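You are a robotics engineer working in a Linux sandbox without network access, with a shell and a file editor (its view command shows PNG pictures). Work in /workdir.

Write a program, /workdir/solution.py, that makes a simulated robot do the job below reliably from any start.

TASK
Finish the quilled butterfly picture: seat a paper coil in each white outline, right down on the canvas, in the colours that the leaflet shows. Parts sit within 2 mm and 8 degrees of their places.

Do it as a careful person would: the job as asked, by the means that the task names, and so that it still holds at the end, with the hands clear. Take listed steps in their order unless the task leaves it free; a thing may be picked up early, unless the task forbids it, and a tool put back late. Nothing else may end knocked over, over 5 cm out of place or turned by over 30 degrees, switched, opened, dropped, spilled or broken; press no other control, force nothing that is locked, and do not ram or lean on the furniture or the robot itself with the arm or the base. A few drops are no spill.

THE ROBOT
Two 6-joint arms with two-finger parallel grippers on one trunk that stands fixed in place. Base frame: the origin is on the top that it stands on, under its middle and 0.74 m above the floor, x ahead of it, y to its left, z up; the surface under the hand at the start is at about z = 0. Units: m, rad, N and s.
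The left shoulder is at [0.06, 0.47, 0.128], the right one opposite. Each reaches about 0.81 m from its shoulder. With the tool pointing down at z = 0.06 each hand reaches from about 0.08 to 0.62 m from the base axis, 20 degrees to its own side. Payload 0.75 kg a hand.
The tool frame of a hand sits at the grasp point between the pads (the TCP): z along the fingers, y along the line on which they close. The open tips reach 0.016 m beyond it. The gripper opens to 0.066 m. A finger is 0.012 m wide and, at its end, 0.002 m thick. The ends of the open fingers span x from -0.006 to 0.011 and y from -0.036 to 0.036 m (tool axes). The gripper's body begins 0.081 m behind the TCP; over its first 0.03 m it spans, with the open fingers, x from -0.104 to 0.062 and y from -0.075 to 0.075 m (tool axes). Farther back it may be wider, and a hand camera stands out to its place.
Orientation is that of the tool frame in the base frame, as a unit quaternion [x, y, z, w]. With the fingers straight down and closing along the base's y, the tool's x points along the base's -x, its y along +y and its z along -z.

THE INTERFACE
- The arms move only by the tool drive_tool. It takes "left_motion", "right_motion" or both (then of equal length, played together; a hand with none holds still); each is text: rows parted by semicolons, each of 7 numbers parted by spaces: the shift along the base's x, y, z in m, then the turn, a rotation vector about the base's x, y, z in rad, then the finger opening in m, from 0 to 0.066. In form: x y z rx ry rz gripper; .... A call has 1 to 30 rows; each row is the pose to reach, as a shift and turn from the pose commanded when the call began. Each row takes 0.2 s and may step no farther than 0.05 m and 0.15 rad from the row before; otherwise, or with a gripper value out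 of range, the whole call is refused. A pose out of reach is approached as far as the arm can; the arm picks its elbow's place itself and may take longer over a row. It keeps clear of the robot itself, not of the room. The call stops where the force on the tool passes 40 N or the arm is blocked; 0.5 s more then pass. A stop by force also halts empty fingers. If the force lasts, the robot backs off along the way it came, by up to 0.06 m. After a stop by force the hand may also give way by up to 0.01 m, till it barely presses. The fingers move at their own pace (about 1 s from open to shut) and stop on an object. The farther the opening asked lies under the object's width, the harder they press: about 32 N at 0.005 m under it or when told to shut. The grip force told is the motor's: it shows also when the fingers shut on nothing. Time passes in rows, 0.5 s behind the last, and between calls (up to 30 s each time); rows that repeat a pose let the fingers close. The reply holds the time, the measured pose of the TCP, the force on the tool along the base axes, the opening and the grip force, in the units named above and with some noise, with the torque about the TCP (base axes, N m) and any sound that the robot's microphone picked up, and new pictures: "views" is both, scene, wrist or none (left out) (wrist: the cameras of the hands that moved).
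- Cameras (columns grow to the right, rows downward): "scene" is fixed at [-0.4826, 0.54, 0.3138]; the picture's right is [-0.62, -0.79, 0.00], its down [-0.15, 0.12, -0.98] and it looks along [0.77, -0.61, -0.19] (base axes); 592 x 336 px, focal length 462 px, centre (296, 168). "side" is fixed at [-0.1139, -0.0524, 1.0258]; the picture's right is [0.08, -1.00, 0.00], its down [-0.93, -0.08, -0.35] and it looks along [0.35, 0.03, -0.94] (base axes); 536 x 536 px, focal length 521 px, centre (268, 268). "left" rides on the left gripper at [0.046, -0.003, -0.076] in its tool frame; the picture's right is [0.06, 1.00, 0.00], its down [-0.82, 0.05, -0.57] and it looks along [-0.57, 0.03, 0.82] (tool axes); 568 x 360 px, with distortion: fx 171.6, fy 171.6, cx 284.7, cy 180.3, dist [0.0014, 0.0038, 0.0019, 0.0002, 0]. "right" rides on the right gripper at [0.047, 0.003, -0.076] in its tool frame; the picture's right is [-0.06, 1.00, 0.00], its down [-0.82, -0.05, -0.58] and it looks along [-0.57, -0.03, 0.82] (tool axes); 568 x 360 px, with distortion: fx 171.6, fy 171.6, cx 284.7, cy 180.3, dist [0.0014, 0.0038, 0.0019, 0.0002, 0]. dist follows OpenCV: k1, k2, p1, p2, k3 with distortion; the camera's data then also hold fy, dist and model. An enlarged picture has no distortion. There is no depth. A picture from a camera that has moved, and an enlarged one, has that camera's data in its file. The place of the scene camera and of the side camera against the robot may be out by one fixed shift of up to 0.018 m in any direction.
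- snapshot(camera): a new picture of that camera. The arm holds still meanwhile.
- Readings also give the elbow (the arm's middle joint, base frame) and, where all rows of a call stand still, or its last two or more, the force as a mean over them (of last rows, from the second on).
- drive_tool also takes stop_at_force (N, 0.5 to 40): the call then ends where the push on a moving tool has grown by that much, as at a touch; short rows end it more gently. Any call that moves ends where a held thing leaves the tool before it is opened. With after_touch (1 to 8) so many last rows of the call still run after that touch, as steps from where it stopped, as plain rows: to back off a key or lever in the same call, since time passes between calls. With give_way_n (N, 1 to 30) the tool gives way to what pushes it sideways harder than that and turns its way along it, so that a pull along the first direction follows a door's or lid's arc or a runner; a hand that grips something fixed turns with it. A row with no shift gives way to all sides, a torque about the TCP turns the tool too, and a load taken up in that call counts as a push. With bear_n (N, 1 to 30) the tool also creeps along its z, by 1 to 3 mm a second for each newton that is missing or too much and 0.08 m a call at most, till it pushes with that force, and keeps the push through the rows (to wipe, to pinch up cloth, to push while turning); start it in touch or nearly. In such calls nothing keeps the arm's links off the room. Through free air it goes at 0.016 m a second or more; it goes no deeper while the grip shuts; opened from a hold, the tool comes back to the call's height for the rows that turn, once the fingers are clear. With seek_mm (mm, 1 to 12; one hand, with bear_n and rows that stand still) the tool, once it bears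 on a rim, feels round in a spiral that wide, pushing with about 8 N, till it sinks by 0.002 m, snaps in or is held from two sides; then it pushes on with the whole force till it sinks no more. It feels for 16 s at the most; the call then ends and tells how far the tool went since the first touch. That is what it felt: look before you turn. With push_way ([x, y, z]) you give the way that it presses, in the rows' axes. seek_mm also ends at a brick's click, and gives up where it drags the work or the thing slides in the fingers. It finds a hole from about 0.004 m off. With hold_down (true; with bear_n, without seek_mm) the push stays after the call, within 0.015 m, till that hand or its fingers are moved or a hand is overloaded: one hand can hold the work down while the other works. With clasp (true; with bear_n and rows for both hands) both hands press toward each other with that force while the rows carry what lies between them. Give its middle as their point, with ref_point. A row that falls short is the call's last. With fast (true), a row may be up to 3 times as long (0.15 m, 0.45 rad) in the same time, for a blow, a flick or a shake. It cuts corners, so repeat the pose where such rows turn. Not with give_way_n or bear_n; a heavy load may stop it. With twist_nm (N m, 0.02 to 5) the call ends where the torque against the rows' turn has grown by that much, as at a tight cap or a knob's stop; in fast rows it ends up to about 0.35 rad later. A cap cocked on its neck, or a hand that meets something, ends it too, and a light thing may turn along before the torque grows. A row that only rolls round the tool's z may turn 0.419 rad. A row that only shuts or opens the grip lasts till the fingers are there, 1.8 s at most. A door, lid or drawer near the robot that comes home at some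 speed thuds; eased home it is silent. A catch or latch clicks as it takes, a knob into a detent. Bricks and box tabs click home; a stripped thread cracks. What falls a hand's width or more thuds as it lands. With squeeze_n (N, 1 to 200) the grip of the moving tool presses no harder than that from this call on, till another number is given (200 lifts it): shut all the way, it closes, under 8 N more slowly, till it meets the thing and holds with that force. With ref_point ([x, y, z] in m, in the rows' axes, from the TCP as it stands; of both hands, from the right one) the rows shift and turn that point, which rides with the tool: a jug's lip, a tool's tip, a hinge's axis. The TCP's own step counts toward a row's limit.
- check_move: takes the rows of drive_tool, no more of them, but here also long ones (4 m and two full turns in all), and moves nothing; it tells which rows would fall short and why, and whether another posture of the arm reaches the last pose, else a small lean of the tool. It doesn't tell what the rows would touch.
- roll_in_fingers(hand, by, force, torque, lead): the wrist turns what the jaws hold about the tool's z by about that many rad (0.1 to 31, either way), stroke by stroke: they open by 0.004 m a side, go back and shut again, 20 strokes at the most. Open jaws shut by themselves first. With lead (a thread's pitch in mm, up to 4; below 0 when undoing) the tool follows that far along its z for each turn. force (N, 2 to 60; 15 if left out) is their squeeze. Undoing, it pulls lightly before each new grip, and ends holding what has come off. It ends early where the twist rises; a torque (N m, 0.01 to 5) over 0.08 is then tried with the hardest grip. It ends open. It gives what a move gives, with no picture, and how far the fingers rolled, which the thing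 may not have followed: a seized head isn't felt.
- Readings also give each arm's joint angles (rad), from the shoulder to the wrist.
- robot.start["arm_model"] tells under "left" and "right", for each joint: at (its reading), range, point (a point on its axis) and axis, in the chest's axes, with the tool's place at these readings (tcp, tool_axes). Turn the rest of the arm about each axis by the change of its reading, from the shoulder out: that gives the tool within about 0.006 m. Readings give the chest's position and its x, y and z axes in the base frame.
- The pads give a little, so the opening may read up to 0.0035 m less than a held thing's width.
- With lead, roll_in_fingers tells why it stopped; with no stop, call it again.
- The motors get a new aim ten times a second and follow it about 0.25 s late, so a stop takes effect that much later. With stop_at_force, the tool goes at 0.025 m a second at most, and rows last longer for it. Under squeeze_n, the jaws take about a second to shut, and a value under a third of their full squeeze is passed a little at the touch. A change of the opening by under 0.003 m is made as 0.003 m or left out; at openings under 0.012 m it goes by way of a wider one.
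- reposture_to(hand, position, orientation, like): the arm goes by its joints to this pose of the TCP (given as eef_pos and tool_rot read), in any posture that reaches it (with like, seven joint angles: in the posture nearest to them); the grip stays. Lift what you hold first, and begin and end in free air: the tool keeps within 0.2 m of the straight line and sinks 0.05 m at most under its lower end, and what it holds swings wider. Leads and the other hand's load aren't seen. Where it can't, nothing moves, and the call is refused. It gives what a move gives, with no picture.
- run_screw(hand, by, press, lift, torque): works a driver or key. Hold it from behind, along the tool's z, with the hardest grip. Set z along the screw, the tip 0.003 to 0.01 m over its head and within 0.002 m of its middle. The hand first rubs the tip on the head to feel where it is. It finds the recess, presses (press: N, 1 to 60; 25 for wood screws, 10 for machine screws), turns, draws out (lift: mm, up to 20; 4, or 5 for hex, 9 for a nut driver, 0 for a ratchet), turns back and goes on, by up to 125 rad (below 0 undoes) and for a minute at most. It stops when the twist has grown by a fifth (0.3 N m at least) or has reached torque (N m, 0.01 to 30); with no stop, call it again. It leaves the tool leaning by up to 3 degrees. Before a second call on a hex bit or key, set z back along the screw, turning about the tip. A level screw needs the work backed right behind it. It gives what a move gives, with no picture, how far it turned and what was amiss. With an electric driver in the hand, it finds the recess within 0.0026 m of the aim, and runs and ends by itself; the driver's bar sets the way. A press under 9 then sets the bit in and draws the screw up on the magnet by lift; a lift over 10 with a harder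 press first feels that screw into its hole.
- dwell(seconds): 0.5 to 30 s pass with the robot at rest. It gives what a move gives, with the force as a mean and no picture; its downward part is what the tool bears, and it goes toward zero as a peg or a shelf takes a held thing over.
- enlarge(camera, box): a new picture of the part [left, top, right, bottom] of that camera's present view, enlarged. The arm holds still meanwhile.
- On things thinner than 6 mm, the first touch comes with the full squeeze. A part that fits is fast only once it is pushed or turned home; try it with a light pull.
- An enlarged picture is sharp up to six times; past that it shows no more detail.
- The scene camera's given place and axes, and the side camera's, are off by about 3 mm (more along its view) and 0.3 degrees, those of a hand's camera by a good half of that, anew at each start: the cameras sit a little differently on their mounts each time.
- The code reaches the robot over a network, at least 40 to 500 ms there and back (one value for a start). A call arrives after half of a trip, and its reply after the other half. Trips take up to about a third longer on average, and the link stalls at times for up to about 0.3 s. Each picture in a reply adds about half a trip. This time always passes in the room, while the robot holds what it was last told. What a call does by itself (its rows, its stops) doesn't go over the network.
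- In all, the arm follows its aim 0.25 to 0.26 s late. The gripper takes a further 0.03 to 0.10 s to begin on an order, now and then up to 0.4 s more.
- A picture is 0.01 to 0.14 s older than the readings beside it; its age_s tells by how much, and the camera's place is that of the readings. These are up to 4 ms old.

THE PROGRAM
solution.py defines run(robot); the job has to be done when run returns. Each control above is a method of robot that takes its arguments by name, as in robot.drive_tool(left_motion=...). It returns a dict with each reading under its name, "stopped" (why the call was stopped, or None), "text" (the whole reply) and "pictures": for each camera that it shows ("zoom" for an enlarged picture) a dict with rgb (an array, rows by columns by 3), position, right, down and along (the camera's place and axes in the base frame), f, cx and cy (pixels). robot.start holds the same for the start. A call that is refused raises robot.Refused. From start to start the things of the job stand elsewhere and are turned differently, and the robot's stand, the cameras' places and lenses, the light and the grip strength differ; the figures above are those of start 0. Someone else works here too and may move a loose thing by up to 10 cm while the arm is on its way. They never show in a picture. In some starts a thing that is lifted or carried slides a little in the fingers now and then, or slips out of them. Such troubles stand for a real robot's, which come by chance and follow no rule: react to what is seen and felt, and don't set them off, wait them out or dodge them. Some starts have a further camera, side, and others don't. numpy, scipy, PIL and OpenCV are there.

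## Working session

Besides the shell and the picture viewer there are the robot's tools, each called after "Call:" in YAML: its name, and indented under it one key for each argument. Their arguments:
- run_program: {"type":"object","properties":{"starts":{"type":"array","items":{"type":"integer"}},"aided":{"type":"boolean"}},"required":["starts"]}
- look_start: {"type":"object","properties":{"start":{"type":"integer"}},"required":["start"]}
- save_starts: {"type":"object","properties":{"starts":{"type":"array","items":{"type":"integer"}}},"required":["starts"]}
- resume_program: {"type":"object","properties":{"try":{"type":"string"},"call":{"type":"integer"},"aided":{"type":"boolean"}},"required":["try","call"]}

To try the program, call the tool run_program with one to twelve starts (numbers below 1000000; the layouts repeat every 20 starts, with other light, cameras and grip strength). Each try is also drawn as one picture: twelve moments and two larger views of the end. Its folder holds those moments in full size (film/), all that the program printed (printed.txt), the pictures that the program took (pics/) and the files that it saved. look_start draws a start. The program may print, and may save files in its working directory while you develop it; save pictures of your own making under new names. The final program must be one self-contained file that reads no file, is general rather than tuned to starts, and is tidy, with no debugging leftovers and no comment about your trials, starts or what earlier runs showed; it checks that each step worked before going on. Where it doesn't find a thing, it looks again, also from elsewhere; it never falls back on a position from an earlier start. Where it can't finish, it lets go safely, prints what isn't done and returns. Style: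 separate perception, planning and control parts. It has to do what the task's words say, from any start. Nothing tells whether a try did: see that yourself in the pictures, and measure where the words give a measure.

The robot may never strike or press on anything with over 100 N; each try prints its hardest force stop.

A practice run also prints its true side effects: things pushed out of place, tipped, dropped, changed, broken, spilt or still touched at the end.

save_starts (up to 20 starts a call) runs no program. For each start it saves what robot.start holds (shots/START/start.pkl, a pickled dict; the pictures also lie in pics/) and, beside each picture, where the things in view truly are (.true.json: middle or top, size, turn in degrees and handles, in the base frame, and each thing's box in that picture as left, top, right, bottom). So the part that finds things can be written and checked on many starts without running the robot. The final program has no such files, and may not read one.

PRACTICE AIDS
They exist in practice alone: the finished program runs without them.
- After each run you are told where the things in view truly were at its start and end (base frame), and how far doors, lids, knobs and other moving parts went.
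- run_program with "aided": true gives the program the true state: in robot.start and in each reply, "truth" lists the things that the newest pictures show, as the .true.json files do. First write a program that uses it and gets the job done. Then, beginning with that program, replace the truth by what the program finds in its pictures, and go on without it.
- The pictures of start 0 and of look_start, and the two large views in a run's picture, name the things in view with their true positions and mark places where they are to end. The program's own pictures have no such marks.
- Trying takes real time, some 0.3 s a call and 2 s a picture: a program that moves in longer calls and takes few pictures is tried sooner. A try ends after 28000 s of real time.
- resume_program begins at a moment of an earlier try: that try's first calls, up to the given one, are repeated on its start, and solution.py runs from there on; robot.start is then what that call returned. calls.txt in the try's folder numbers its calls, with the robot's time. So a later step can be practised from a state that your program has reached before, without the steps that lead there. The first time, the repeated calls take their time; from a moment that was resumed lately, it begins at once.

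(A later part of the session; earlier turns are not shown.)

```bash
cd /workdir && cat src/c2_scene.py src/d_plan.py src/e_arm.py
```

```text
# ======================================================================================================
# What is known of the table
# ======================================================================================================

@dataclass(eq=False)
class Outline:
    kind: Kind
    pose: np.ndarray
    colour: str = None
    coil: Coil = None

    def takes(self, coil):
        return (coil.kind, coil.colour) == (self.kind, self.colour)


@dataclass
class Scene:
    calibration: Calibration
    outlines: list = field(default_factory=lambda: [Outline(kind, pose) for kind, pose in PATTERN])
    coils: list = field(default_factory=list)
    leaflet: np.ndarray = None

    def place_of(self, outline):
        return self.calibration.canvas @ outline.pose

    def wanted(self):
        return {(outline.kind, outline.colour) for outline in self.outlines}

    def seated(self):
        return [outline.coil for outline in self.outlines if outline.coil]

    def loose(self):
        return [coil for coil in self.coils if coil not in self.seated()]

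    def open_outlines(self):
        return [outline for outline in self.outlines if not outline.coil]

    def lacking(self):
        """The open outlines for which no coil is known."""
        spare, lacking = self.loose(), []
        for outline in self.open_outlines():
            coil = next((coil for coil in spare if outline.takes(coil)), None)
            spare.remove(coil) if coil else lacking.append(outline)
        return lacking

    def screens(self):
        return [] if self.leaflet is None else [carry(self.leaflet, LEAFLET_CORNERS)]

    def tops(self):
        """The parts of the coils that rise over the walls of the outlines."""
        parts = [(coil, np.clip(WALL_TOP + 3 * MM - coil.pose[2, 3], 0.0, COIL_HEIGHT)) for coil in self.coils]
        return [carry(coil.pose, Prism(coil.kind.body.points, None, foot, COIL_HEIGHT).corners()) for coil, foot in parts]

    def update(self, view):
        """Takes in the coils that the view shows, and forgets loose ones that are no longer where they were."""
        confirmed = []
        for seen in find_coils(view, self.wanted(), self.ground, self.screens()):
            alike = [coil for coil in self.coils if (coil.kind, coil.colour) == (seen.kind, seen.colour)]
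            known = min(alike, key=lambda coil: norm(coil.middle - seen.middle), default=None)
            if known is None or norm(known.middle - seen.middle) > 0.022:
                self.coils.append(seen)
            elif known in self.loose() and seen.doubt < 1.5 * known.doubt:
                known.pose, known.doubt = seen.pose, seen.doubt
            confirmed += [seen, known] if known and norm(known.middle - seen.middle) <= 0.022 else [seen]
        for coil in self.loose():
            if (coil not in confirmed and view.pixel_size(coil.middle) < 1.2 * MM and view.shows(coil.corners()).all()
                    and not shows_paper(view, coil)):
                self.coils.remove(coil)
        return confirmed

    def ground(self, point):
        """The height of the table, the frame or the canvas under the point."""
        canvas = self.calibration.canvas
        beyond = (np.abs(carry(inverse(canvas), point)[:2]) - CANVAS_SIZE / 2).max()
        return canvas[2, 3] + (CANVAS_TOP if beyond < 0 else FRAME_TOP if beyond < FRAME_WIDTH else 0.0)

    def fixtures(self):
        """The canvas and the leaflet as solids."""
        if not any(self.calibration.sightings.values()):
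            return []
        half, outer = CANVAS_SIZE / 2, CANVAS_SIZE / 2 + FRAME_WIDTH
        boxes = [box_corners((-half[0], half[0]), (-half[1], half[1]), (0.0, CANVAS_TOP)),
                 box_corners((-outer[0], outer[0]), (-outer[1], outer[1]), (0.0, FRAME_TOP))]
        solids = [solid(carry(self.calibration.canvas, box)) for box in boxes]
        return solids + ([] if self.leaflet is None else [solid(carry(self.leaflet, LEAFLET_CORNERS))])

    def free_spots(self, coil):
        """Places on the table or on the bare canvas with room for the coil and the fingers, from the middle out."""
        spots = table_grid((0.1, -0.3), (0.45, 0.3), 0.01, 0.0).reshape(-1, 3)
        local = carry(inverse(self.calibration.canvas), spots)[:, :2]
        beyond = (np.abs(local) - CANVAS_SIZE / 2).max(1)
        walls = norm(local[:, None] - np.vstack([WALLS.points[::4], TRIMMINGS])).min(1)
        radius = norm(coil.kind.body.points).max() + 4 * MM
        spots[:, 2] = np.where(beyond < 0, CANVAS_TOP, 0.0) + self.calibration.canvas[2, 3] * (beyond < 0)
        free = np.where(beyond < 0, (walls > radius) & (beyond < -0.02), beyond > FRAME_WIDTH + radius)
        for faces in self.fixtures()[2:]:
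            free &= distance_to(faces, spots) > radius + 0.01
        for other in self.coils:
            if other is not coil:
                free &= other.distance(spots + (0, 0, 0.005)) > radius + 0.006
        chosen = []
        for spot in spots[free][np.argsort(norm(spots[free, :2] - (0.27, 0.0)))]:
            if len(chosen) < 24 and all(norm(spot - other) > 0.045 for other in chosen):
                chosen.append(spot)
        return np.array(chosen)


# ======================================================================================================
# Planning: what is in the way, and which postures are good
# ======================================================================================================

def solid(corners):
    """The faces of the convex hull of the corners, as rows of outward normal and offset."""
    return np.unique(ConvexHull(corners).equations.round(6), axis=0)


def post(foot, top, radius):
    ring = radius * at_height(heading(np.arange(10) * np.pi / 5), 0.0)
    return solid(np.vstack([ring + foot, ring + top]))


def distance_to(faces, points):
    return (points @ faces[:, :3].T + faces[:, 3]).max(-1)


def along_edges(corners, count):
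    """Points on the closed line through the corners."""
    corners = np.array(corners, float)
    return np.linspace(corners, np.roll(corners, -1, 0), count, endpoint=False).reshape(-1, 3)


TRUNK = [post((0, 0, -0.01), (0, 0, 0.085), 0.05), post((0, 0, 0.07), (-0.1, 0, 0.5), 0.028)]
HAND_BODY = np.vstack([
    along_edges([(-0.03, -0.075, -0.081), (0.03, -0.075, -0.081), (0.03, 0.075, -0.081), (-0.03, 0.075, -0.081)], 5),
    along_edges([(-0.104, -0.025, -0.085), (-0.06, -0.025, -0.081), (-0.06, 0.025, -0.081), (-0.104, 0.025, -0.085)], 2),
    box_corners((0.04,), (-0.016, 0.0, 0.016), (-0.066,)), box_corners((0.062,), (-0.016, 0.0, 0.016), (-0.075, -0.11)),
    box_corners((-0.03, 0.03), (-0.075, 0.075), (-0.111,)), box_corners((-0.104,), (-0.025, 0.025), (-0.14,)),
    box_corners((-0.04, 0.04), (-0.04, 0.04), (-0.16, -0.23))])
FINGER = np.vstack([np.linspace((x0, y0, TIP_LENGTH), (x1, y1, -0.058), 7)
                    for x0, x1 in ((-0.005, -0.024), (0.007, 0.026)) for y0, y1 in ((0.0, 0.0), (0.002, 0.034))])
SWING_LIMITS = np.radians([-64.0, 76.2])
FOREARM_RADIUS = 0.04
TRAVEL_HEIGHT = 0.048
NO_WAY = 1e3


class Space:
    """Judges true postures of the arms against what stands on the table."""

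    def __init__(self, scene, calibration):
        self.scene, self.calibration = scene, calibration

    def clearance(self, hand, q, opening, spare=None):
        """The least distance of the fingers, and of the rest of the hand and the forearm, from anything."""
        chain = self.calibration.chains[hand]
        tool, joints, _ = chain.frames(q)
        half = np.broadcast_to(opening, q.shape[:-1])[..., None, None] / 2 * (0, 1, 0)
        fingers = carry(tool, np.concatenate([FINGER + half, (FINGER + half) * (1, -1, 1)], -2))
        forearm = np.moveaxis(np.linspace(joints[..., 4, :], joints[..., 2, :], 6)[:4], 0, -2)
        points = np.concatenate([fingers, carry(tool, HAND_BODY), forearm], -2)
        x, y = chain.shoulder[:2]
        mount = [post((x, y, -0.01), (x, y, 0.012), 0.115), post((x, y, 0.0), (x, y, 0.2), 0.068)]
        distance = points[..., 2].copy()
        for faces in TRUNK + mount + self.scene.fixtures():
            distance = np.minimum(distance, distance_to(faces, points))
        for coil in self.scene.coils:
            if coil is not spare:
                near = norm(points - coil.pose[:3, 3]) < 0.06
                distance[near] = np.minimum(distance[near], coil.distance(points[near]))
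        distance[..., -4:] -= FOREARM_RADIUS
        return distance[..., :2 * len(FINGER)].min(-1), distance[..., 2 * len(FINGER):].min(-1)

    def strain(self, hand, q):
        """A cost that grows toward the joints' limits and toward the stretched elbow and wrist."""
        chain = self.calibration.chains[hand]
        read = q - self.calibration.offsets(hand)
        room = np.minimum(read - chain.limits[:, 0], chain.limits[:, 1] - read)
        room[..., 0] = 8 * np.minimum(read[..., 0] - SWING_LIMITS[0], SWING_LIMITS[1] - read[..., 0]) + 0.08
        room[..., 2] = np.minimum(room[..., 2], read[..., 2] - 0.5)
        room[..., 4] = np.minimum(room[..., 4], read[..., 4] - 0.2)
        return np.where(room.min(-1) > 0.08, (np.clip(1 - room / 0.35, 0, 1) ** 2).sum(-1), NO_WAY)

    def rate(self, hand, poses, opening, spare=None, margin=0.0):
        """The posture for each tool pose, and its cost."""
        q, reached = self.calibration.chains[hand].solve(poses)
        cost = np.where(reached, self.strain(hand, q), NO_WAY)
        fit = cost < NO_WAY
        fingers, body = self.clearance(hand, q[fit], np.broadcast_to(opening, fit.shape)[fit], spare)
        cost[fit] += np.where((fingers > 1 * MM + margin) & (body > 3 * MM + margin),
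                              4 * np.clip(1 - (body - margin) / 0.02, 0, 1) ** 2, NO_WAY)
        return q, cost

    def sweep(self, hand, first, last, count=10):
        """Postures from first to last, with the tool's height and its distance from the shoulder running evenly."""
        chain = self.calibration.chains[hand]
        q = np.linspace(first, last, count)
        tools = chain.tool(q)
        arms = tools[:, :2, 3] - chain.shoulder[:2]
        tools[:, :2, 3] = chain.shoulder[:2] + unit(arms) * np.linspace(norm(arms[0]), norm(arms[-1]), count)[:, None]
        tools[:, 2, 3] = np.linspace(tools[0, 2, 3], tools[-1, 2, 3], count)
        even, reached = chain.solve(tools, q)
        good = reached.all() and (self.strain(hand, even[1:-1]) < NO_WAY).all()
        return even if good else q

    def route(self, hand, first, last, opening, spare=None):
        """Postures that lead clear of everything from first to last, as well as can be."""
        chain = self.calibration.chains[hand]
        side = np.sign(chain.shoulder[1])
        hub = chain.solve(hand_pose(np.array([0.25, 0.22 * side, 0.13]), 0.0))[0]
        hub[5] = (first[5] + last[5]) / 2

        def lifted(q, height):
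            above, reached = chain.solve(raised(chain.tool(q), height), q)
            return above if reached else q

        ends = np.minimum(*self.clearance(hand, np.array([first, last]), opening, spare))
        wanted, best = min(0.015, ends.min() - 2 * MM), (-np.inf, None)
        for height, via in ((0.0, []), (0.03, []), (0.08, []), (0.0, [hub]), (0.06, [hub])):
            stops = [first] + ([lifted(first, height)] + via + [lifted(last, height)] if height else via) + [last]
            way = np.vstack([self.sweep(hand, a, b, int(np.abs(a - b).max() / 0.12) + 3)[1:]
                             for a, b in zip(stops, stops[1:])])
            clear = np.minimum(*self.clearance(hand, way, opening, spare)).min()
            if clear >= wanted:
                return way
            best = max(best, (clear, way), key=lambda option: option[0])
        return best[1] if best[0] > 0 else None

    def viewpoints(self, hand, point, distance, yaw=None, lean=0.0, opening=FULL_OPENING, near=None):
        """Postures, best first, from which the hand camera sees the point clear of the fingers."""
        yaws, leans = (grid.ravel() for grid in np.meshgrid(np.arange(-12, 12) * np.pi / 12, np.arange(-3, 9) * 0.15))
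        sight = self.calibration.mount(hand)[:3, 3] + distance * np.array([-np.sin(0.11), 0.0, np.cos(0.11)])
        poses = np.array([hand_pose(point, *turn) for turn in zip(yaws, leans)]) @ rigid(-sight)
        q, cost = self.rate(hand, poses, opening, margin=0.02)
        cost += 6 * (leans - lean) ** 2
        if yaw is not None:
            cost += 2 * wrap(yaws - yaw) ** 2
        if near is not None:
            cost += 0.1 * np.abs(q - near).max(-1)
        return [q[i] for i in np.argsort(cost)[:5] if cost[i] < NO_WAY]


# ======================================================================================================
# Planning: grasps, and which coil goes where
# ======================================================================================================

@dataclass(eq=False)
class Grasp:
    """A way to hold a coil: the tool's pose in the coil's frame, and the opening that clears the coil."""
    grip: np.ndarray
    opening: float
    cost: float


def make_grasp(kind, yaw, lean, tip_height, cost, lengthwise=False):
    """The pads meet the coil where it is widest, or at its two ends; the fingers end tip_height over its foot."""
    middle = np.array([kind.centre if lengthwise else 0.0, 0.0, 0.0])
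    grip = hand_pose(middle, yaw, lean) @ rigid((-0.001 - 0.005 * np.sin(lean), 0.0, 3.5 * MM - TIP_LENGTH))
    grip = raised(grip, tip_height - carry(grip, FINGER)[:, 2].min())
    span = 2 * np.abs(carry(inverse(grip), kind.body.corners())[:, 1]).max()
    return Grasp(grip, min(span + 0.013, FULL_OPENING), cost + 5 * lean ** 2)


def seating_grasps(kind):
    """Grasps that leave the lower half of the coil free to enter its outline."""
    leans = (-0.5, -0.4, -0.3, -0.15, 0.0, 0.15, 0.3, 0.4, 0.5)
    across = (0.0, np.pi) if kind.symmetry else np.arange(8) * np.pi / 4
    grasps = [make_grasp(kind, yaw, lean, 8.5 * MM, 0.0) for yaw in across for lean in leans]
    if kind.symmetry:
        grasps += [make_grasp(kind, yaw, lean, 8.5 * MM, 5.0, True) for yaw in (-np.pi / 2, np.pi / 2) for lean in leans]
    return grasps


def fetching_grasps(kind):
    """Grasps that only have to bring a coil to a better place. Askew ones turn the coil as they close."""
    leans = np.r_[-0.6:0.61:0.15, 0.68:1.01:0.04]
    if not kind.symmetry:
        return [make_grasp(kind, yaw, lean, 5.5 * MM, 0.0) for yaw in np.arange(12) * np.pi / 6 for lean in leans]
    askew = np.arange(-4, 5) * (0.1 if kind is LEAF else 0.19)
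    return ([make_grasp(kind, side + turn, lean, 5.5 * MM, 8 * turn ** 2 * (3 if kind is LEAF else 1))
             for side in (0.0, np.pi) for turn in askew for lean in leans]
            + [make_grasp(kind, side + turn, lean, 5.5 * MM, 3.0 + 20 * turn ** 2, True)
               for side in (-np.pi / 2, np.pi / 2) for turn in (-0.15, 0.0, 0.15) for lean in leans])


SEATING_GRASPS = {kind: seating_grasps(kind) for kind in KINDS}
FETCHING_GRASPS = {kind: fetching_grasps(kind) for kind in KINDS}


def equivalents(kind):
    """The turns that leave a coil of this kind looking the same."""
    count = kind.symmetry or 8
    return np.array([planar(0, 0, 2 * np.pi * k / count) for k in range(count)])


@dataclass
class Move:
    """One hand takes a coil and sets it down at the goal, which is an outline or a place on the way to it."""
    cost: float
    coil: object
    hand: str
    grasp: Grasp
    goal: np.ndarray
    outline: object = None


class Planner:
    RELAY_COST = 2.0

    def __init__(self, scene, space):
        self.scene, self.space = scene, space

    def costs(self, hand, grasps, poses, coil, release=False):
        """The cost of each grasp (rows) on the coil at each pose (columns), with room to rise from it."""
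        tools = poses[None] @ np.array([grasp.grip for grasp in grasps])[:, None]
        openings = np.array([grasp.opening - release * 0.005 for grasp in grasps])[:, None]
        q, cost = self.space.rate(hand, tools, openings, coil)
        fit = cost < NO_WAY
        if fit.any():
            tools[..., 2, 3] += np.maximum(TRAVEL_HEIGHT - poses[:, 2, 3], 0.02)
            above, reached = self.space.calibration.chains[hand].solve(tools[fit], q[fit])
            cost[fit] += np.where(reached, 0.5 * self.space.strain(hand, above), NO_WAY)
        return np.where(cost < NO_WAY / 2, cost, NO_WAY)

    def seatings(self, coil, outline):
        """For each hand, the cost of each seating grasp at the outline and the pose in which it seats the coil."""
        goals = self.scene.place_of(outline) @ equivalents(coil.kind)
        grasps = SEATING_GRASPS[coil.kind]
        table = {}
        for hand in HANDS:
            cost = self.costs(hand, grasps, goals, coil, release=True)
            table[hand] = (cost.min(1) + [grasp.cost for grasp in grasps], goals[cost.argmin(1)])
        return table

    def direct_moves(self, coil, outline):
        grasps = SEATING_GRASPS[coil.kind]
        moves = []
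        for hand, (seat, goals) in self.seatings(coil, outline).items():
            cost = seat + self.costs(hand, grasps, coil.pose[None], coil)[:, 0]
            moves += [Move(cost[i], coil, hand, grasps[i], goals[i], outline) for i in np.flatnonzero(cost < NO_WAY)]
        return sorted(moves, key=lambda move: move.cost)

    def free_poses(self, coil):
        return np.array([planar(x, y, yaw, z) for x, y, z in self.scene.free_spots(coil)
                         for yaw in np.arange(12) * np.pi / 6])

    def relay_moves(self, coil, outline):
        """Moves to a free place from which the coil can be seated, or failing that, to one nearer the middle."""
        poses = self.free_poses(coil)
        onward = 30 + 50 * norm(poses[:, :2, 3] - (0.27, 0.0))
        for hand, (seat, _) in self.seatings(coil, outline).items():
            best = [i for i in np.argsort(seat)[:4] if seat[i] < NO_WAY]
            if best:
                again = self.costs(hand, [SEATING_GRASPS[coil.kind][i] for i in best], poses, coil)
                onward = np.minimum(onward, (again + seat[best, None]).min(0))
        grasps = FETCHING_GRASPS[coil.kind]
        moves = []
        for hand in HANDS:
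            take = self.costs(hand, grasps, coil.pose[None], coil)[:, 0] + [grasp.cost for grasp in grasps]
            best = [i for i in np.argsort(take)[:6] if take[i] < NO_WAY]
            if best:
                cost = self.costs(hand, [grasps[i] for i in best], poses, coil, release=True) + take[best, None]
                cost += onward + self.RELAY_COST + 10 * poses[:, 2, 3] + norm(poses[:, :2, 3] - coil.pose[:2, 3])
                moves += [Move(row.min(), coil, hand, grasps[i], poses[row.argmin()])
                          for i, row in zip(best, cost) if row.min() < NO_WAY]
        return moves

    def resting_place(self, hand, grasp, coil):
        """A free place near the held coil at which the hand can put it down, or None."""
        poses = self.free_poses(coil)
        cost = self.costs(hand, [grasp], poses, coil, release=True)[0]
        cost += 10 * poses[:, 2, 3] + 5 * norm(poses[:, :2, 3] - coil.pose[:2, 3])
        return poses[cost.argmin()] if cost.min() < NO_WAY else None

    def next_move(self, coils, outlines):
        """Pairs coils with outlines and gives a move for the pair that is easiest now, or None.

        With each failure on a coil, the next best move for it is taken."""
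        direct = {(i, j): self.direct_moves(coil, outline)
                  for i, coil in enumerate(coils) for j, outline in enumerate(outlines) if outline.takes(coil)}
        costs = np.full((len(coils), len(outlines)), NO_WAY)
        for (i, j), moves in direct.items():
            costs[i, j] = min(moves[0].cost if moves else NO_WAY, self.RELAY_COST + 1) + 10 * coils[i].failures
        pairs = [pair for pair in zip(*linear_sum_assignment(costs)) if pair in direct]
        for i, j in sorted(pairs, key=lambda pair: costs[pair]):
            moves = direct[i, j]
            if not moves or moves[0].cost > self.RELAY_COST:
                moves = moves + self.relay_moves(coils[i], outlines[j])
            if moves:
                moves = sorted(moves, key=lambda move: move.cost)[:8]
                return moves[coils[i].failures % len(moves)]
        return None


# ======================================================================================================
# Control: one arm
# ======================================================================================================

def pose_read(reply, hand):
    return rigid(reply[hand + '_eef_pos'], Rotation.from_quat(reply[hand + '_tool_rot']).as_rotvec())


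class Arm:
    """Moves one arm by joint angles as its motors read them. The aim is what the motors are told."""
    SAG = np.array([0.0, 3.3, 2.2, 0.0, 0.0, 0.0]) * 1e-3
    PLAY = np.array([2.0, 8.0, 4.0, 2.5, 4.0, 3.0]) * 1e-3
    PLAY_PER_LOAD = np.array([0.0, 1.5, 1.2, 0.0, 0.0, 0.0]) * 1e-3
    SQUEEZE = 20.0

    def __init__(self, robot, hand, calibration):
        self.robot, self.hand, self.calibration = robot, hand, calibration
        self.chain = calibration.chains[hand]
        self.opening = FULL_OPENING
        self.read(robot.start)
        self.aim = self.q
        self.lens = robot.start['pictures'][hand]

    def read(self, reply):
        angles = np.array(reply[self.hand + '_joint angles'])[self.chain.used]
        self.q = self.chain.solve(pose_read(reply, self.hand), angles)[0]
        self.gap = reply[self.hand + '_finger_gap']
        self.reply = reply
        return reply

    @property
    def offsets(self):
        return self.calibration.offsets(self.hand)

    @property
    def tool(self):
        return self.chain.tool(self.q + self.offsets)

    def angles_for(self, pose, near=None):
        return self.chain.solve(pose, (self.q if near is None else near) + self.offsets)[0] - self.offsets

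    def lag(self, q, way):
        """How far the aim has to lie beyond q for joints that move that way."""
        load = self.chain.gravity(q)
        return -self.SAG * load + way * (self.PLAY + self.PLAY_PER_LOAD * np.abs(load))

    def reposture(self, aim):
        """Goes to an aim by the joints; unlike rows, this does not build on the aim before."""
        pose = self.chain.tool(aim)
        like = np.zeros(self.chain.count)
        like[self.chain.used] = aim
        self.read(self.robot.reposture_to(hand=self.hand, position=pose[:3, 3].tolist(), like=like.tolist(),
                                          orientation=Rotation.from_matrix(pose[:3, :3]).as_quat().tolist()))
        self.aim = aim

    def play(self, aims, opening=None, **options):
        """Runs through the aims, one row each, and tells whether it got to the last."""
        self.opening = self.opening if opening is None else opening
        aims = np.array(aims)
        while len(aims):
            rows = offset(self.chain.tool(self.aim), self.chain.tool(aims[:30]))
            rows = rows[:max(1, np.argmax(np.r_[norm(rows[:, 3:]) > 2.0, True]))]
            text = ';'.join(' '.join('%.5f' % value for value in (*row, self.opening)) for row in rows)
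            self.read(self.robot.drive_tool(**{self.hand + '_motion': text}, views='none', **options))
            self.aim, aims = aims[len(rows) - 1], aims[len(rows):]
            if self.reply['stopped'] or 'out of reach' in self.reply['text']:
                print('# CUT', ncall(), self.reply['stopped'], [l for l in self.reply['text'].split('\n') if 'out of reach' in l])  #D
                self.reposture(self.q + self.lag(self.q, 0))
                return False
        return True

    def rows_to(self, aims, step=0.04):
        """The way through the aims, cut into rows that are short enough."""
        rows, last = [], self.aim
        for aim in aims:
            way = offset(self.chain.tool(np.linspace(last, aim, 9)[:-1]), self.chain.tool(np.linspace(last, aim, 9)[1:]))
            count = int(8 * max(norm(way[:, :3]).max() / step, norm(way[:, 3:]).max() / 0.12)) + 1
            rows += list(np.linspace(last, aim, count + 1)[1:])
            last = aim
        return rows

    def follow(self, postures, step=0.04, opening=None, **options):
        """Runs through the postures, with sag and play allowed for."""
        postures = np.array(postures)
        ways = np.clip(np.diff(np.vstack([self.q, postures]), axis=0) / 0.004, -1, 1)
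        return self.play(self.rows_to(postures + self.lag(postures, ways), step), opening, **options)

    def go(self, goal, **options):
        """Takes the tool along a short straight line."""
        tool, postures = self.tool, [self.q]
        for part in (1 / 3, 2 / 3, 1.0):
            postures.append(self.angles_for(nudged(tool, part * offset(tool, goal), tool[:3, 3]), postures[-1]))
        return self.follow(postures[1:], **options)

    def shift(self, step):
        """Shifts the aim without turning it. The joints follow this most truly where they keep their direction."""
        parts = np.linspace(0, 1, int(norm(step) / 0.005) + 2)[1:]
        poses = np.array([rigid(part * step) for part in parts]) @ self.chain.tool(self.aim)
        return self.play(self.chain.solve(poses, self.aim)[0])

    def rise(self, height):
        return self.go(raised(self.tool, height))

    def grip(self, opening):
        self.play([self.aim] * 2, opening, squeeze_n=self.SQUEEZE)

    def look(self, point, width):
        """A view of the point that is about that wide there."""
        local = carry(inverse(self.tool @ self.calibration.mount(self.hand)), point)
        scale, whole = self.lens['f'] / max(local[2], 0.02), np.flip(self.lens['rgb'].shape[:2])
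        size = whole * np.clip(scale * width / whole[0], 1 / 6, 1.0)
        corner = np.clip((self.lens['cx'], self.lens['cy']) + scale * local[:2] - size / 2, 0, whole - size)
        box = np.round(np.r_[corner, corner + size]).astype(int).tolist()
        picture = self.robot.enlarge(camera=self.hand, box=box)['pictures']['zoom']
        return self.calibration.view(self.hand, picture, self.q, self.gap)
```

```bash
cd /workdir && cat src/f_job.py src/g_work.py src/dev.py
```

```text
# ======================================================================================================
# Control: both arms, and looking round
# ======================================================================================================

SIDES = {'left': 1, 'right': -1}
# Distance, turn toward the arm's own side and lean of the views on which an arm is calibrated.
CALIBRATION_VIEWS = ((0.3, 0.0, 0.0), (0.2, -0.9, 0.0), (0.17, -2.0, 0.0), (0.17, -1.4, 0.45), (0.17, -0.3, 0.4),
                     (0.16, 0.8, 0.0))


class Unfinished(Exception):
    """The job cannot go on."""


class Bench:
    """Moves the arms about the table, one at a time, and finds out what stands where."""

    def __init__(self, robot):
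        start = robot.start
        self.calibration = Calibration(
            {hand: Chain(start, hand) for hand in HANDS},
            {hand: inverse(pose_read(start, hand)) @ camera_pose(start['pictures'][hand]) for hand in HANDS})
        self.scene = Scene(self.calibration)
        self.space = Space(self.scene, self.calibration)
        self.arms = {hand: Arm(robot, hand, self.calibration) for hand in HANDS}
        self.active = None

    def rest(self, arm):
        return arm.chain.solve(hand_pose(np.array([0.28, 0.42 * SIDES[arm.hand], 0.21]), 0.0))[0]

    def clear_the_middle(self):
        for arm in self.arms.values():
            arm.reposture(self.rest(arm))

    def park(self):
        if self.active:
            self.travel(self.active, self.rest(self.active), FULL_OPENING)
        self.active = None

    def use(self, hand):
        if self.active is not self.arms[hand]:
            self.park()
        self.active = self.arms[hand]
        return self.active

    def travel(self, arm, q, opening=None, spare=None):
        """Takes the arm to the true posture by a clear way, and tells whether it got there."""
        way = self.space.route(arm.hand, arm.q + arm.offsets, q, arm.opening, spare)
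        if way is None:
            return False
        return arm.follow(way - arm.offsets, opening=opening)

    def look_at(self, hand, point, distance, width, yaw=None, lean=0.0):
        """A view of the point from that distance, or None if the hand cannot get to one."""
        arm, point = self.use(hand), np.array(point, float)
        for q in self.space.viewpoints(hand, point, distance, yaw, lean, near=arm.q)[:2]:
            if self.travel(arm, q, FULL_OPENING):
                return arm.look(point, width)
        return None

    def find_canvas(self):
        """Looks along the middle of the table until most of the pattern is in one view."""
        for hand, x in ((hand, x) for x in (0.26, 0.18, 0.36) for hand in HANDS):
            point = np.array([x, 0.0, CANVAS_TOP])
            for _ in range(2):
                view = self.look_at(hand, point, 0.35, 0.6, 0.0)
                fit = view and sight_canvas(view, None)
                if not fit:
                    break
                if fit.share > 0.93 and view.shows(carry(fit.pose, at_height(WALLS.points, WALL_TOP))).mean() > 0.7:
                    self.calibration.add(view, fit)
                    return
                point = carry(fit.pose, (0.0, 0.0, CANVAS_TOP))
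        raise Unfinished('the canvas was not found')

    def find_leaflet(self):
        """Reads the colours off the leaflet behind the canvas, and gives the view that showed it."""
        for hand, distance in ((hand, distance) for distance in (0.5, 0.56) for hand in HANDS):
            if not self.calibration.sightings[hand]:
                self.sight(hand, *CALIBRATION_VIEWS[0])
            point = self.calibration.canvas[:3, 3] + (0.31, 0.03, 0.12)
            for _ in range(3):
                view = self.look_at(hand, point, distance, 0.9, -0.5 * SIDES[hand], 0.7)
                border = blue_print(view, self.calibration.canvas) if view else None
                if border is None:
                    break
                reading = read_leaflet(view, border)
                if reading:
                    self.scene.leaflet = reading[0]
                    for outline, colour in zip(self.scene.outlines, reading[1]):
                        outline.colour = colour
                    return view
                point = view.cast((border.min(0) + border.max(0)) / 2, point[2])
        raise Unfinished('the leaflet could not be read')

    def sight(self, hand, distance, turn, lean):
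        """Adds a view of the canvas to the calibration, and tells whether it was a good one."""
        point = self.calibration.canvas[:3, 3] + (0.0, 0.02 * SIDES[hand], CANVAS_TOP)
        view = self.look_at(hand, point, distance, 1.55 * distance, turn * SIDES[hand], lean)
        fit = view and sight_canvas(view, self.calibration.canvas)
        if not fit or fit.share < 0.9:
            return False
        self.calibration.add(view, fit)
        return True

    def calibrate(self, hand):
        good = 0
        for stance in 2 * CALIBRATION_VIEWS:
            good += self.sight(hand, *stance)
            if good == len(CALIBRATION_VIEWS):
                break
        if good < 3:
            raise Unfinished('the %s arm could not be calibrated' % hand)

    def survey(self, hand):
        """Views of the hand's half of the table."""
        views = [self.look_at(hand, (x, y * SIDES[hand], 0.0), 0.32, 0.66, 0.0)
                 for x, y in ((0.42, 0.25), (0.28, 0.25), (0.14, 0.25), (0.0, 0.2))]
        return [view for view in views if view]

    def prepare(self):
        """Finds the canvas, reads the leaflet, calibrates both arms and looks for the coils."""
        self.clear_the_middle()
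        self.find_canvas()
        leaflet_view, views = self.find_leaflet(), []
        for hand in sorted(HANDS, key=lambda hand: hand != leaflet_view.hand):
            self.calibrate(hand)
            view = self.calibration.renew(leaflet_view)
            self.scene.leaflet = fit_leaflet(view, print_corners(view, blue_print(view, self.calibration.canvas)))
            views += self.survey(hand)
        for view in views:
            self.scene.update(self.calibration.renew(view))

    def search(self, near=None):
        """Looks again, first round the point and then everywhere, until a coil is known for each open outline."""
        stops = []
        if near is not None:
            stops += [(near[:2] + (shift, 0.0), 0.0) for shift in (0.0, -0.1, 0.1)]
        for turn in (-0.6, 0.5):
            stops += [(np.array([x, y * side]), turn) for side in (1, -1) for y in (0.12, 0.38)
                      for x in (0.0, 0.13, 0.26, 0.39, 0.52)]
        for place, turn in stops:
            if not self.scene.lacking():
                break
            hand = 'left' if place[1] > 0 else 'right'
            view = self.look_at(hand, np.r_[place, 0.0], 0.28, 0.5, turn * SIDES[hand])
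            if view:
                self.scene.update(view)


# ======================================================================================================
# Control: moving one coil
# ======================================================================================================

APPROACH_HEIGHT = 0.04
HOVER_HEIGHT = WALL_HEIGHT + 10 * MM
# Where the coil is aimed, in the frame of its outline, on the first and on later attempts to seat it.
SEATING_AIMS = MM * np.array([(0, 0), (0, 0), (-0.6, 0), (0.6, 0), (0, 0.6), (0, -0.6)])


class Lost(Exception):
    """The coil is no longer where it was, on the table or in the fingers."""


class Transfer:
    """Carries out one move, and checks each step of it."""

    def __init__(self, bench, planner, move):
        self.bench, self.planner, self.move = bench, planner, move
        self.scene, self.space = bench.scene, bench.space
        self.arm, self.coil = bench.use(move.hand), move.coil
        self.source = self.coil.pose
        self.canvas = bench.calibration.canvas
        self.held = None

    def run(self):
        """Tells whether the move went as planned, or has only to be planned anew."""
        if not self.approach():
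            return False
        if self.has_moved():
            return True
        if not self.take():
            return False
        if self.move.outline is None:
            self.set_down(self.move.goal)
            return True
        if self.seat():
            self.release()
            return self.confirm()
        self.put_aside()
        return False

    def measure(self, view, spread, search, exact=False):
        """Updates the coil's pose from the view, and tells whether the view shows it."""
        others = [other.corners() for other in self.scene.coils
                  if other is not self.coil and (exact or other.colour == self.coil.colour)]
        fit = fit_coil(view, self.coil, spread, search, others, exact)
        note('coil', kind=self.coil.kind.name, colour=self.coil.colour, before=self.coil.pose, pose=fit and fit.pose, tool=view.tool, spread=spread, search=search, bodies=others, exact=exact)  #D
        print('   ', ncall(), 'fit', fit and (fit.visible, round(fit.share, 2)), fit and offset(self.coil.pose, fit.pose) * U)  #D
        if fit:
            self.coil.pose = fit.pose
        return fit is not None

    def measure_lying(self, search):
        """Looks at the coil before it is taken. On the canvas it may lie higher and askew, on a wall."""
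        view = self.arm.look(self.coil.middle, 0.16)
        uneven = self.scene.ground(self.coil.middle) > FRAME_TOP / 2
        spread = spreads(search, 3 * MM, 0.1, 0.15) if uneven else spreads(search, 0.5 * MM, 0.005, 0.15)
        if not self.measure(view, spread, search):
            raise Lost
        self.coil.pose = levelled(self.coil.pose, self.coil.middle[2] - COIL_HEIGHT / 2)

    def has_moved(self):
        change = offset(self.source, self.coil.pose)
        return norm(change[:2]) > 9 * MM or abs(change[5]) > 0.25

    def approach(self):
        """Brings the open hand over the coil."""
        arm, grasp = self.arm, self.move.grasp
        goal = self.coil.pose @ grasp.grip
        above = arm.chain.solve(raised(goal, APPROACH_HEIGHT), arm.chain.solve(goal)[0])[0]
        if not self.bench.travel(arm, above, grasp.opening):
            return False
        self.measure_lying(6 * MM)
        return True

    def reach(self):
        """Lowers the open fingers round the coil, and tells whether they got there."""
        arm, grip = self.arm, self.move.grasp.grip
        arm.go(raised(self.coil.pose @ grip, 0.018))
        self.measure_lying(3 * MM)
        goal = self.coil.pose @ grip
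        error = offset(arm.tool, goal)
        print('    stage', error * U)  #D
        if norm(error[:2]) > 4.5 * MM or norm(error[3:]) > 0.1:
            return False
        arm.shift(error[:3] + (0.0, 0.0, 7 * MM))
        for _ in range(2):
            arm.shift(offset(arm.tool, goal)[:3])
            error = offset(arm.tool, goal)
            print('    down', error * U)  #D
            if error[2] > -1 * MM:
                break
        return abs(error[2]) < 2 * MM and norm(error[:2]) < 3 * MM

    def take(self):
        """Grips the coil and lifts it."""
        arm, coil = self.arm, self.coil
        for _ in range(3):
            if self.reach():
                break
            arm.rise(APPROACH_HEIGHT - offset(coil.pose @ self.move.grasp.grip, arm.tool)[2])
        else:
            return False
        self.source = coil.pose
        arm.grip(0.0)
        print('    grip', arm.gap, arm.reply[arm.hand + '_grip_force'])  #D
        if arm.gap < 0.6 * coil.kind.width:
            self.release()
            raise Lost
        self.measure(arm.look(coil.middle, 0.1), spreads(3 * MM, 0.7 * MM, 0.02, 0.1), 3 * MM)
        self.held = inverse(arm.tool) @ coil.pose
        self.lift()
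        return True

    def check_grip(self):
        self.coil.pose = self.arm.tool @ self.held
        if self.arm.gap < 0.6 * self.coil.kind.width:
            print('# DROP', ncall(), show(self.coil.pose))  #D
            self.held = None
            raise Lost

    def lift(self):
        self.arm.rise(max(TRAVEL_HEIGHT - (self.arm.tool @ self.held)[2, 3], 0.01))
        self.check_grip()

    def bring(self, goal):
        """Carries the coil to the place high over the goal, and tells whether it got there."""
        tool = goal @ inverse(self.held)
        q, cost = self.space.rate(self.arm.hand, raised(tool, TRAVEL_HEIGHT - goal[2, 3])[None], self.arm.gap, self.coil)
        arrived = cost[0] < NO_WAY and self.bench.travel(self.arm, q[0], spare=self.coil)
        self.check_grip()
        return arrived

    def lower(self, goal, height):
        """Shifts the coil's middle to that height over where the goal has it."""
        middle = (self.coil.kind.centre, 0.0, 0.0)
        self.arm.shift(carry(raised(goal, height), middle) - carry(self.arm.tool @ self.held, middle))
        print('    lower', show(inverse(goal) @ self.arm.tool @ self.held), self.arm.reply[self.arm.hand + '_force'])  #D

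    def refit_canvas(self, view):
        """Takes the canvas as this view shows it, since it has play in its frame and the calibration is not exact."""
        fit = fit_canvas(view, self.canvas, spreads(1.5 * MM, 1 * MM, 0.004, 0.004), 2.5 * MM, self.scene.tops(), 12)
        note('canvas', before=self.canvas, pose=fit and fit.pose, bodies=self.scene.tops())  #D
        print('    canvas', fit and (fit.visible, round(fit.share, 2)), fit and offset(self.canvas @ inverse(fit.pose) @ rigid(fit.pivot), rigid(fit.pivot)) * U)  #D
        if fit:
            self.canvas = fit.pose

    def measure_held(self):
        """Measures the held coil and the canvas under it in one view, which it gives; None if the coil isn't seen."""
        self.check_grip()
        view = self.arm.look(self.coil.middle, 0.12)
        if not self.measure(view, spreads(3 * MM, 1.5 * MM, 0.05, 0.1), 2.5 * MM, exact=True):
            self.measure(view, spreads(5 * MM, 3 * MM, 0.2, 0.1), 7 * MM)
            if not self.measure(view, spreads(3 * MM, 1.5 * MM, 0.05, 0.1), 2.5 * MM, exact=True):
                return None
        self.held = inverse(view.tool) @ self.coil.pose
        self.refit_canvas(view)
        return view

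    def tip_height(self):
        """How far the fingers end above the coil's foot."""
        return min(carry(inverse(self.held), finger_corners(side, self.arm.gap))[:, 2].min() for side in (-1, 1))

    def seat(self):
        """Lines the coil up and lowers it, again and again until it has gone right down into its outline."""
        arm, kind = self.arm, self.coil.kind
        place = inverse(self.canvas) @ self.move.goal
        for aim in SEATING_AIMS:
            print('  --', ncall(), aim * 1e3)  #D
            if not (self.bring(self.canvas @ place) and self.measure_held()) or self.tip_height() < 4.5 * MM:
                return False
            aimed = place @ rigid((*aim, 0.0))
            arm.go(raised(self.canvas @ aimed, HOVER_HEIGHT) @ inverse(self.held))
            view = self.measure_held()
            error = offset(self.coil.pose, self.canvas @ aimed)
            print('    hover', error * U, 'tips %.1f' % (self.tip_height() * 1e3))  #D
            if view and norm(error[:2]) < 3.5 * MM and norm(error[3:5]) < 0.05 and abs(error[5]) < 0.025:
                self.lower(self.canvas @ aimed, WALL_HEIGHT + 3 * MM)
                self.lower(self.canvas @ aimed, -2 * MM)
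                if self.is_down(view, self.canvas @ place):
                    return True
            else: STAT.append('h')  #D
            self.lift()
        return False

    def is_down(self, before, goal):
        """Whether the held coil's foot is on the canvas all round, or as near it as the fingers let it get."""
        self.check_grip()
        view = self.arm.look(self.coil.middle, 0.12)
        held = track_spiral(before, view, self.coil.kind, self.held)
        if held is None:
            STAT.append('t')  #D
            return False
        self.held, self.coil.pose = held, view.tool @ held
        foot = carry(inverse(goal) @ self.coil.pose, at_height(self.coil.kind.body.points, 0.0))
        print('   ', ncall(), 'contact', show(inverse(goal) @ self.coil.pose), 'foot %.1f..%.1f' % (foot[:, 2].min() * 1e3, foot[:, 2].max() * 1e3), 'cost %.2f' % track_spiral.info[0], track_spiral.info[1] * U)  #D
        STAT.append('%.1f' % (foot[:, 2].max() * 1e3))  #D
        return foot[:, 2].max() < 1.5 * MM + max(WALL_HEIGHT - self.tip_height(), 0.0)

    def release(self):
        self.arm.grip(min(max(self.arm.gap, self.coil.kind.width) + 0.009, FULL_OPENING))
        self.held = None
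        self.arm.rise(APPROACH_HEIGHT)

    def confirm(self):
        """Looks at the coil that was let go in its outline."""
        outline = self.move.outline
        self.coil.pose = self.move.goal
        view = self.arm.look(self.coil.middle, 0.14)
        self.refit_canvas(view)
        note('confirm', outline=self.scene.outlines.index(outline), canvas=self.canvas, colours=[o.colour if o.coil or o is outline else None for o in self.scene.outlines])  #D
        outline.coil = self.coil
        return True

    def set_down(self, goal):
        if not self.bring(goal):
            goal = self.source
            self.bring(goal)
        self.arm.go(raised(goal, 0.016) @ inverse(self.held))
        self.lower(goal, 6 * MM)
        self.lower(goal, -1.5 * MM)
        self.check_grip()
        self.release()
        self.coil.pose = goal
        self.measure_lying(6 * MM)

    def put_aside(self):
        """Puts the coil down on a free place, to be taken afresh."""
        grasp = Grasp(inverse(self.held), self.move.grasp.opening, 0.0)
        goal = self.planner.resting_place(self.arm.hand, grasp, self.coil)
        self.set_down(self.source if goal is None else goal)


# ======================================================================================================
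# The job
# ======================================================================================================

class Job:
    MOST_MOVES = 45

    def __init__(self, robot):
        self.bench = Bench(robot)
        self.scene = self.bench.scene
        self.planner = Planner(self.scene, self.bench.space)
        self.transfer = None

    def next_move(self):
        """The leaflet asks for the round coil first."""
        outlines = self.scene.open_outlines()
        first = [outline for outline in outlines if outline.kind is ROUND]
        return self.planner.next_move(self.scene.loose(), first) or self.planner.next_move(self.scene.loose(), outlines)

    def carry_out(self, move):
        print('=====', ncall(), move.hand, move.coil.kind.name, move.coil.colour, 'cost %.2f' % move.cost, move.outline and self.scene.outlines.index(move.outline), show(move.coil.pose), show(move.grasp.grip))  #D
        STAT.append('| %d %s%s' % (ncall(), move.coil.kind.name[0], self.scene.outlines.index(move.outline) if move.outline else '>'))  #D
        self.transfer = Transfer(self.bench, self.planner, move)
        try:
            if not self.transfer.run():
                STAT.append('FAIL')  #D
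                move.coil.failures += 1
        except Lost:
            STAT.append('LOST')  #D
            self.scene.coils.remove(move.coil)
            self.bench.search(move.coil.middle)

    def inspect(self):
        hand = self.bench.active.hand
        centre = self.bench.calibration.canvas[:3, 3] + (0.0, 0.0, WALL_TOP)
        for yaw, lean in ((0.0, 0.75), (-1.5, 0.75), (0.0, 0.0)):
            view = self.bench.look_at(hand, centre, 0.22, 0.3, yaw * SIDES[hand], lean)
            note('inspect', colours=[o.colour if o.coil else None for o in self.scene.outlines])  #D

    def run(self):
        self.bench.prepare()
        self.bench.search()
        for _ in range(self.MOST_MOVES):
            move = self.next_move()
            if move is None:
                break
            self.carry_out(move)
        self.inspect()
        self.bench.park()


def run(robot):
    job = Job(robot)
    try:
        job.run()
    except (Unfinished, robot.Refused) as trouble:
        print('Not done: %s.' % trouble)
    for outline in job.scene.open_outlines():
        print('Not done: a %s outline has no coil.' % outline.kind.name)


# ---- development wrapper ----
import pickle as _pickle, traceback as _tb
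np.set_printoptions(precision=2, suppress=True, linewidth=200)
U=np.array([1e3,1e3,1e3,57.3,57.3,57.3])
def show(T): return np.r_[T[:3,3]*1e3,np.degrees(turn_of(T))]
_LOG = []
STAT = []
def note(tag, **kw): _LOG.append(dict(tag=tag, **kw))
def ncall(): return sum('kw' in e for e in _LOG)
class _Logged:
    def __init__(s, robot): s._r = robot; s.start = robot.start; s.Refused = robot.Refused; _LOG.append(dict(tag='start', r=robot.start))
    def __getattr__(s, name):
        f = getattr(s._r, name)
        def call(**kw):
            r = f(**kw); _LOG.append(dict(tag=name, kw=kw, r=r)); return r
        return call
_look=Arm.look
def _look2(s,point,width):
    v=_look(s,point,width);note('look',h=s.hand,point=point,width=width,values=s.calibration.values.copy(),gains=dict(s.calibration.gains),q=v.q,gap=s.gap);return v
Arm.look=_look2
_play=Arm.play
def _play2(s,aims,*a,**k):
    q0,aim0=s.q,s.aim;ok=_play(s,aims,*a,**k);note('play',h=s.hand,q0=q0,aim0=aim0,aims=np.array(aims),q=s.q,aim=s.aim,ok=ok,opts=k);return ok
Arm.play=_play2
_run = run
def run(robot):
    import sys,contextlib
    f=open('trace.txt','w')
    try:
        with contextlib.redirect_stdout(f): _run(_Logged(robot))
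    finally:
        f.write('# '+' '.join(STAT)+' || %d calls\n'%ncall());f.close();print(''.join(l for l in open('trace.txt') if l.startswith(('#','Not done'))))
        _pickle.dump(_LOG, open('log.pkl', 'wb'))
```

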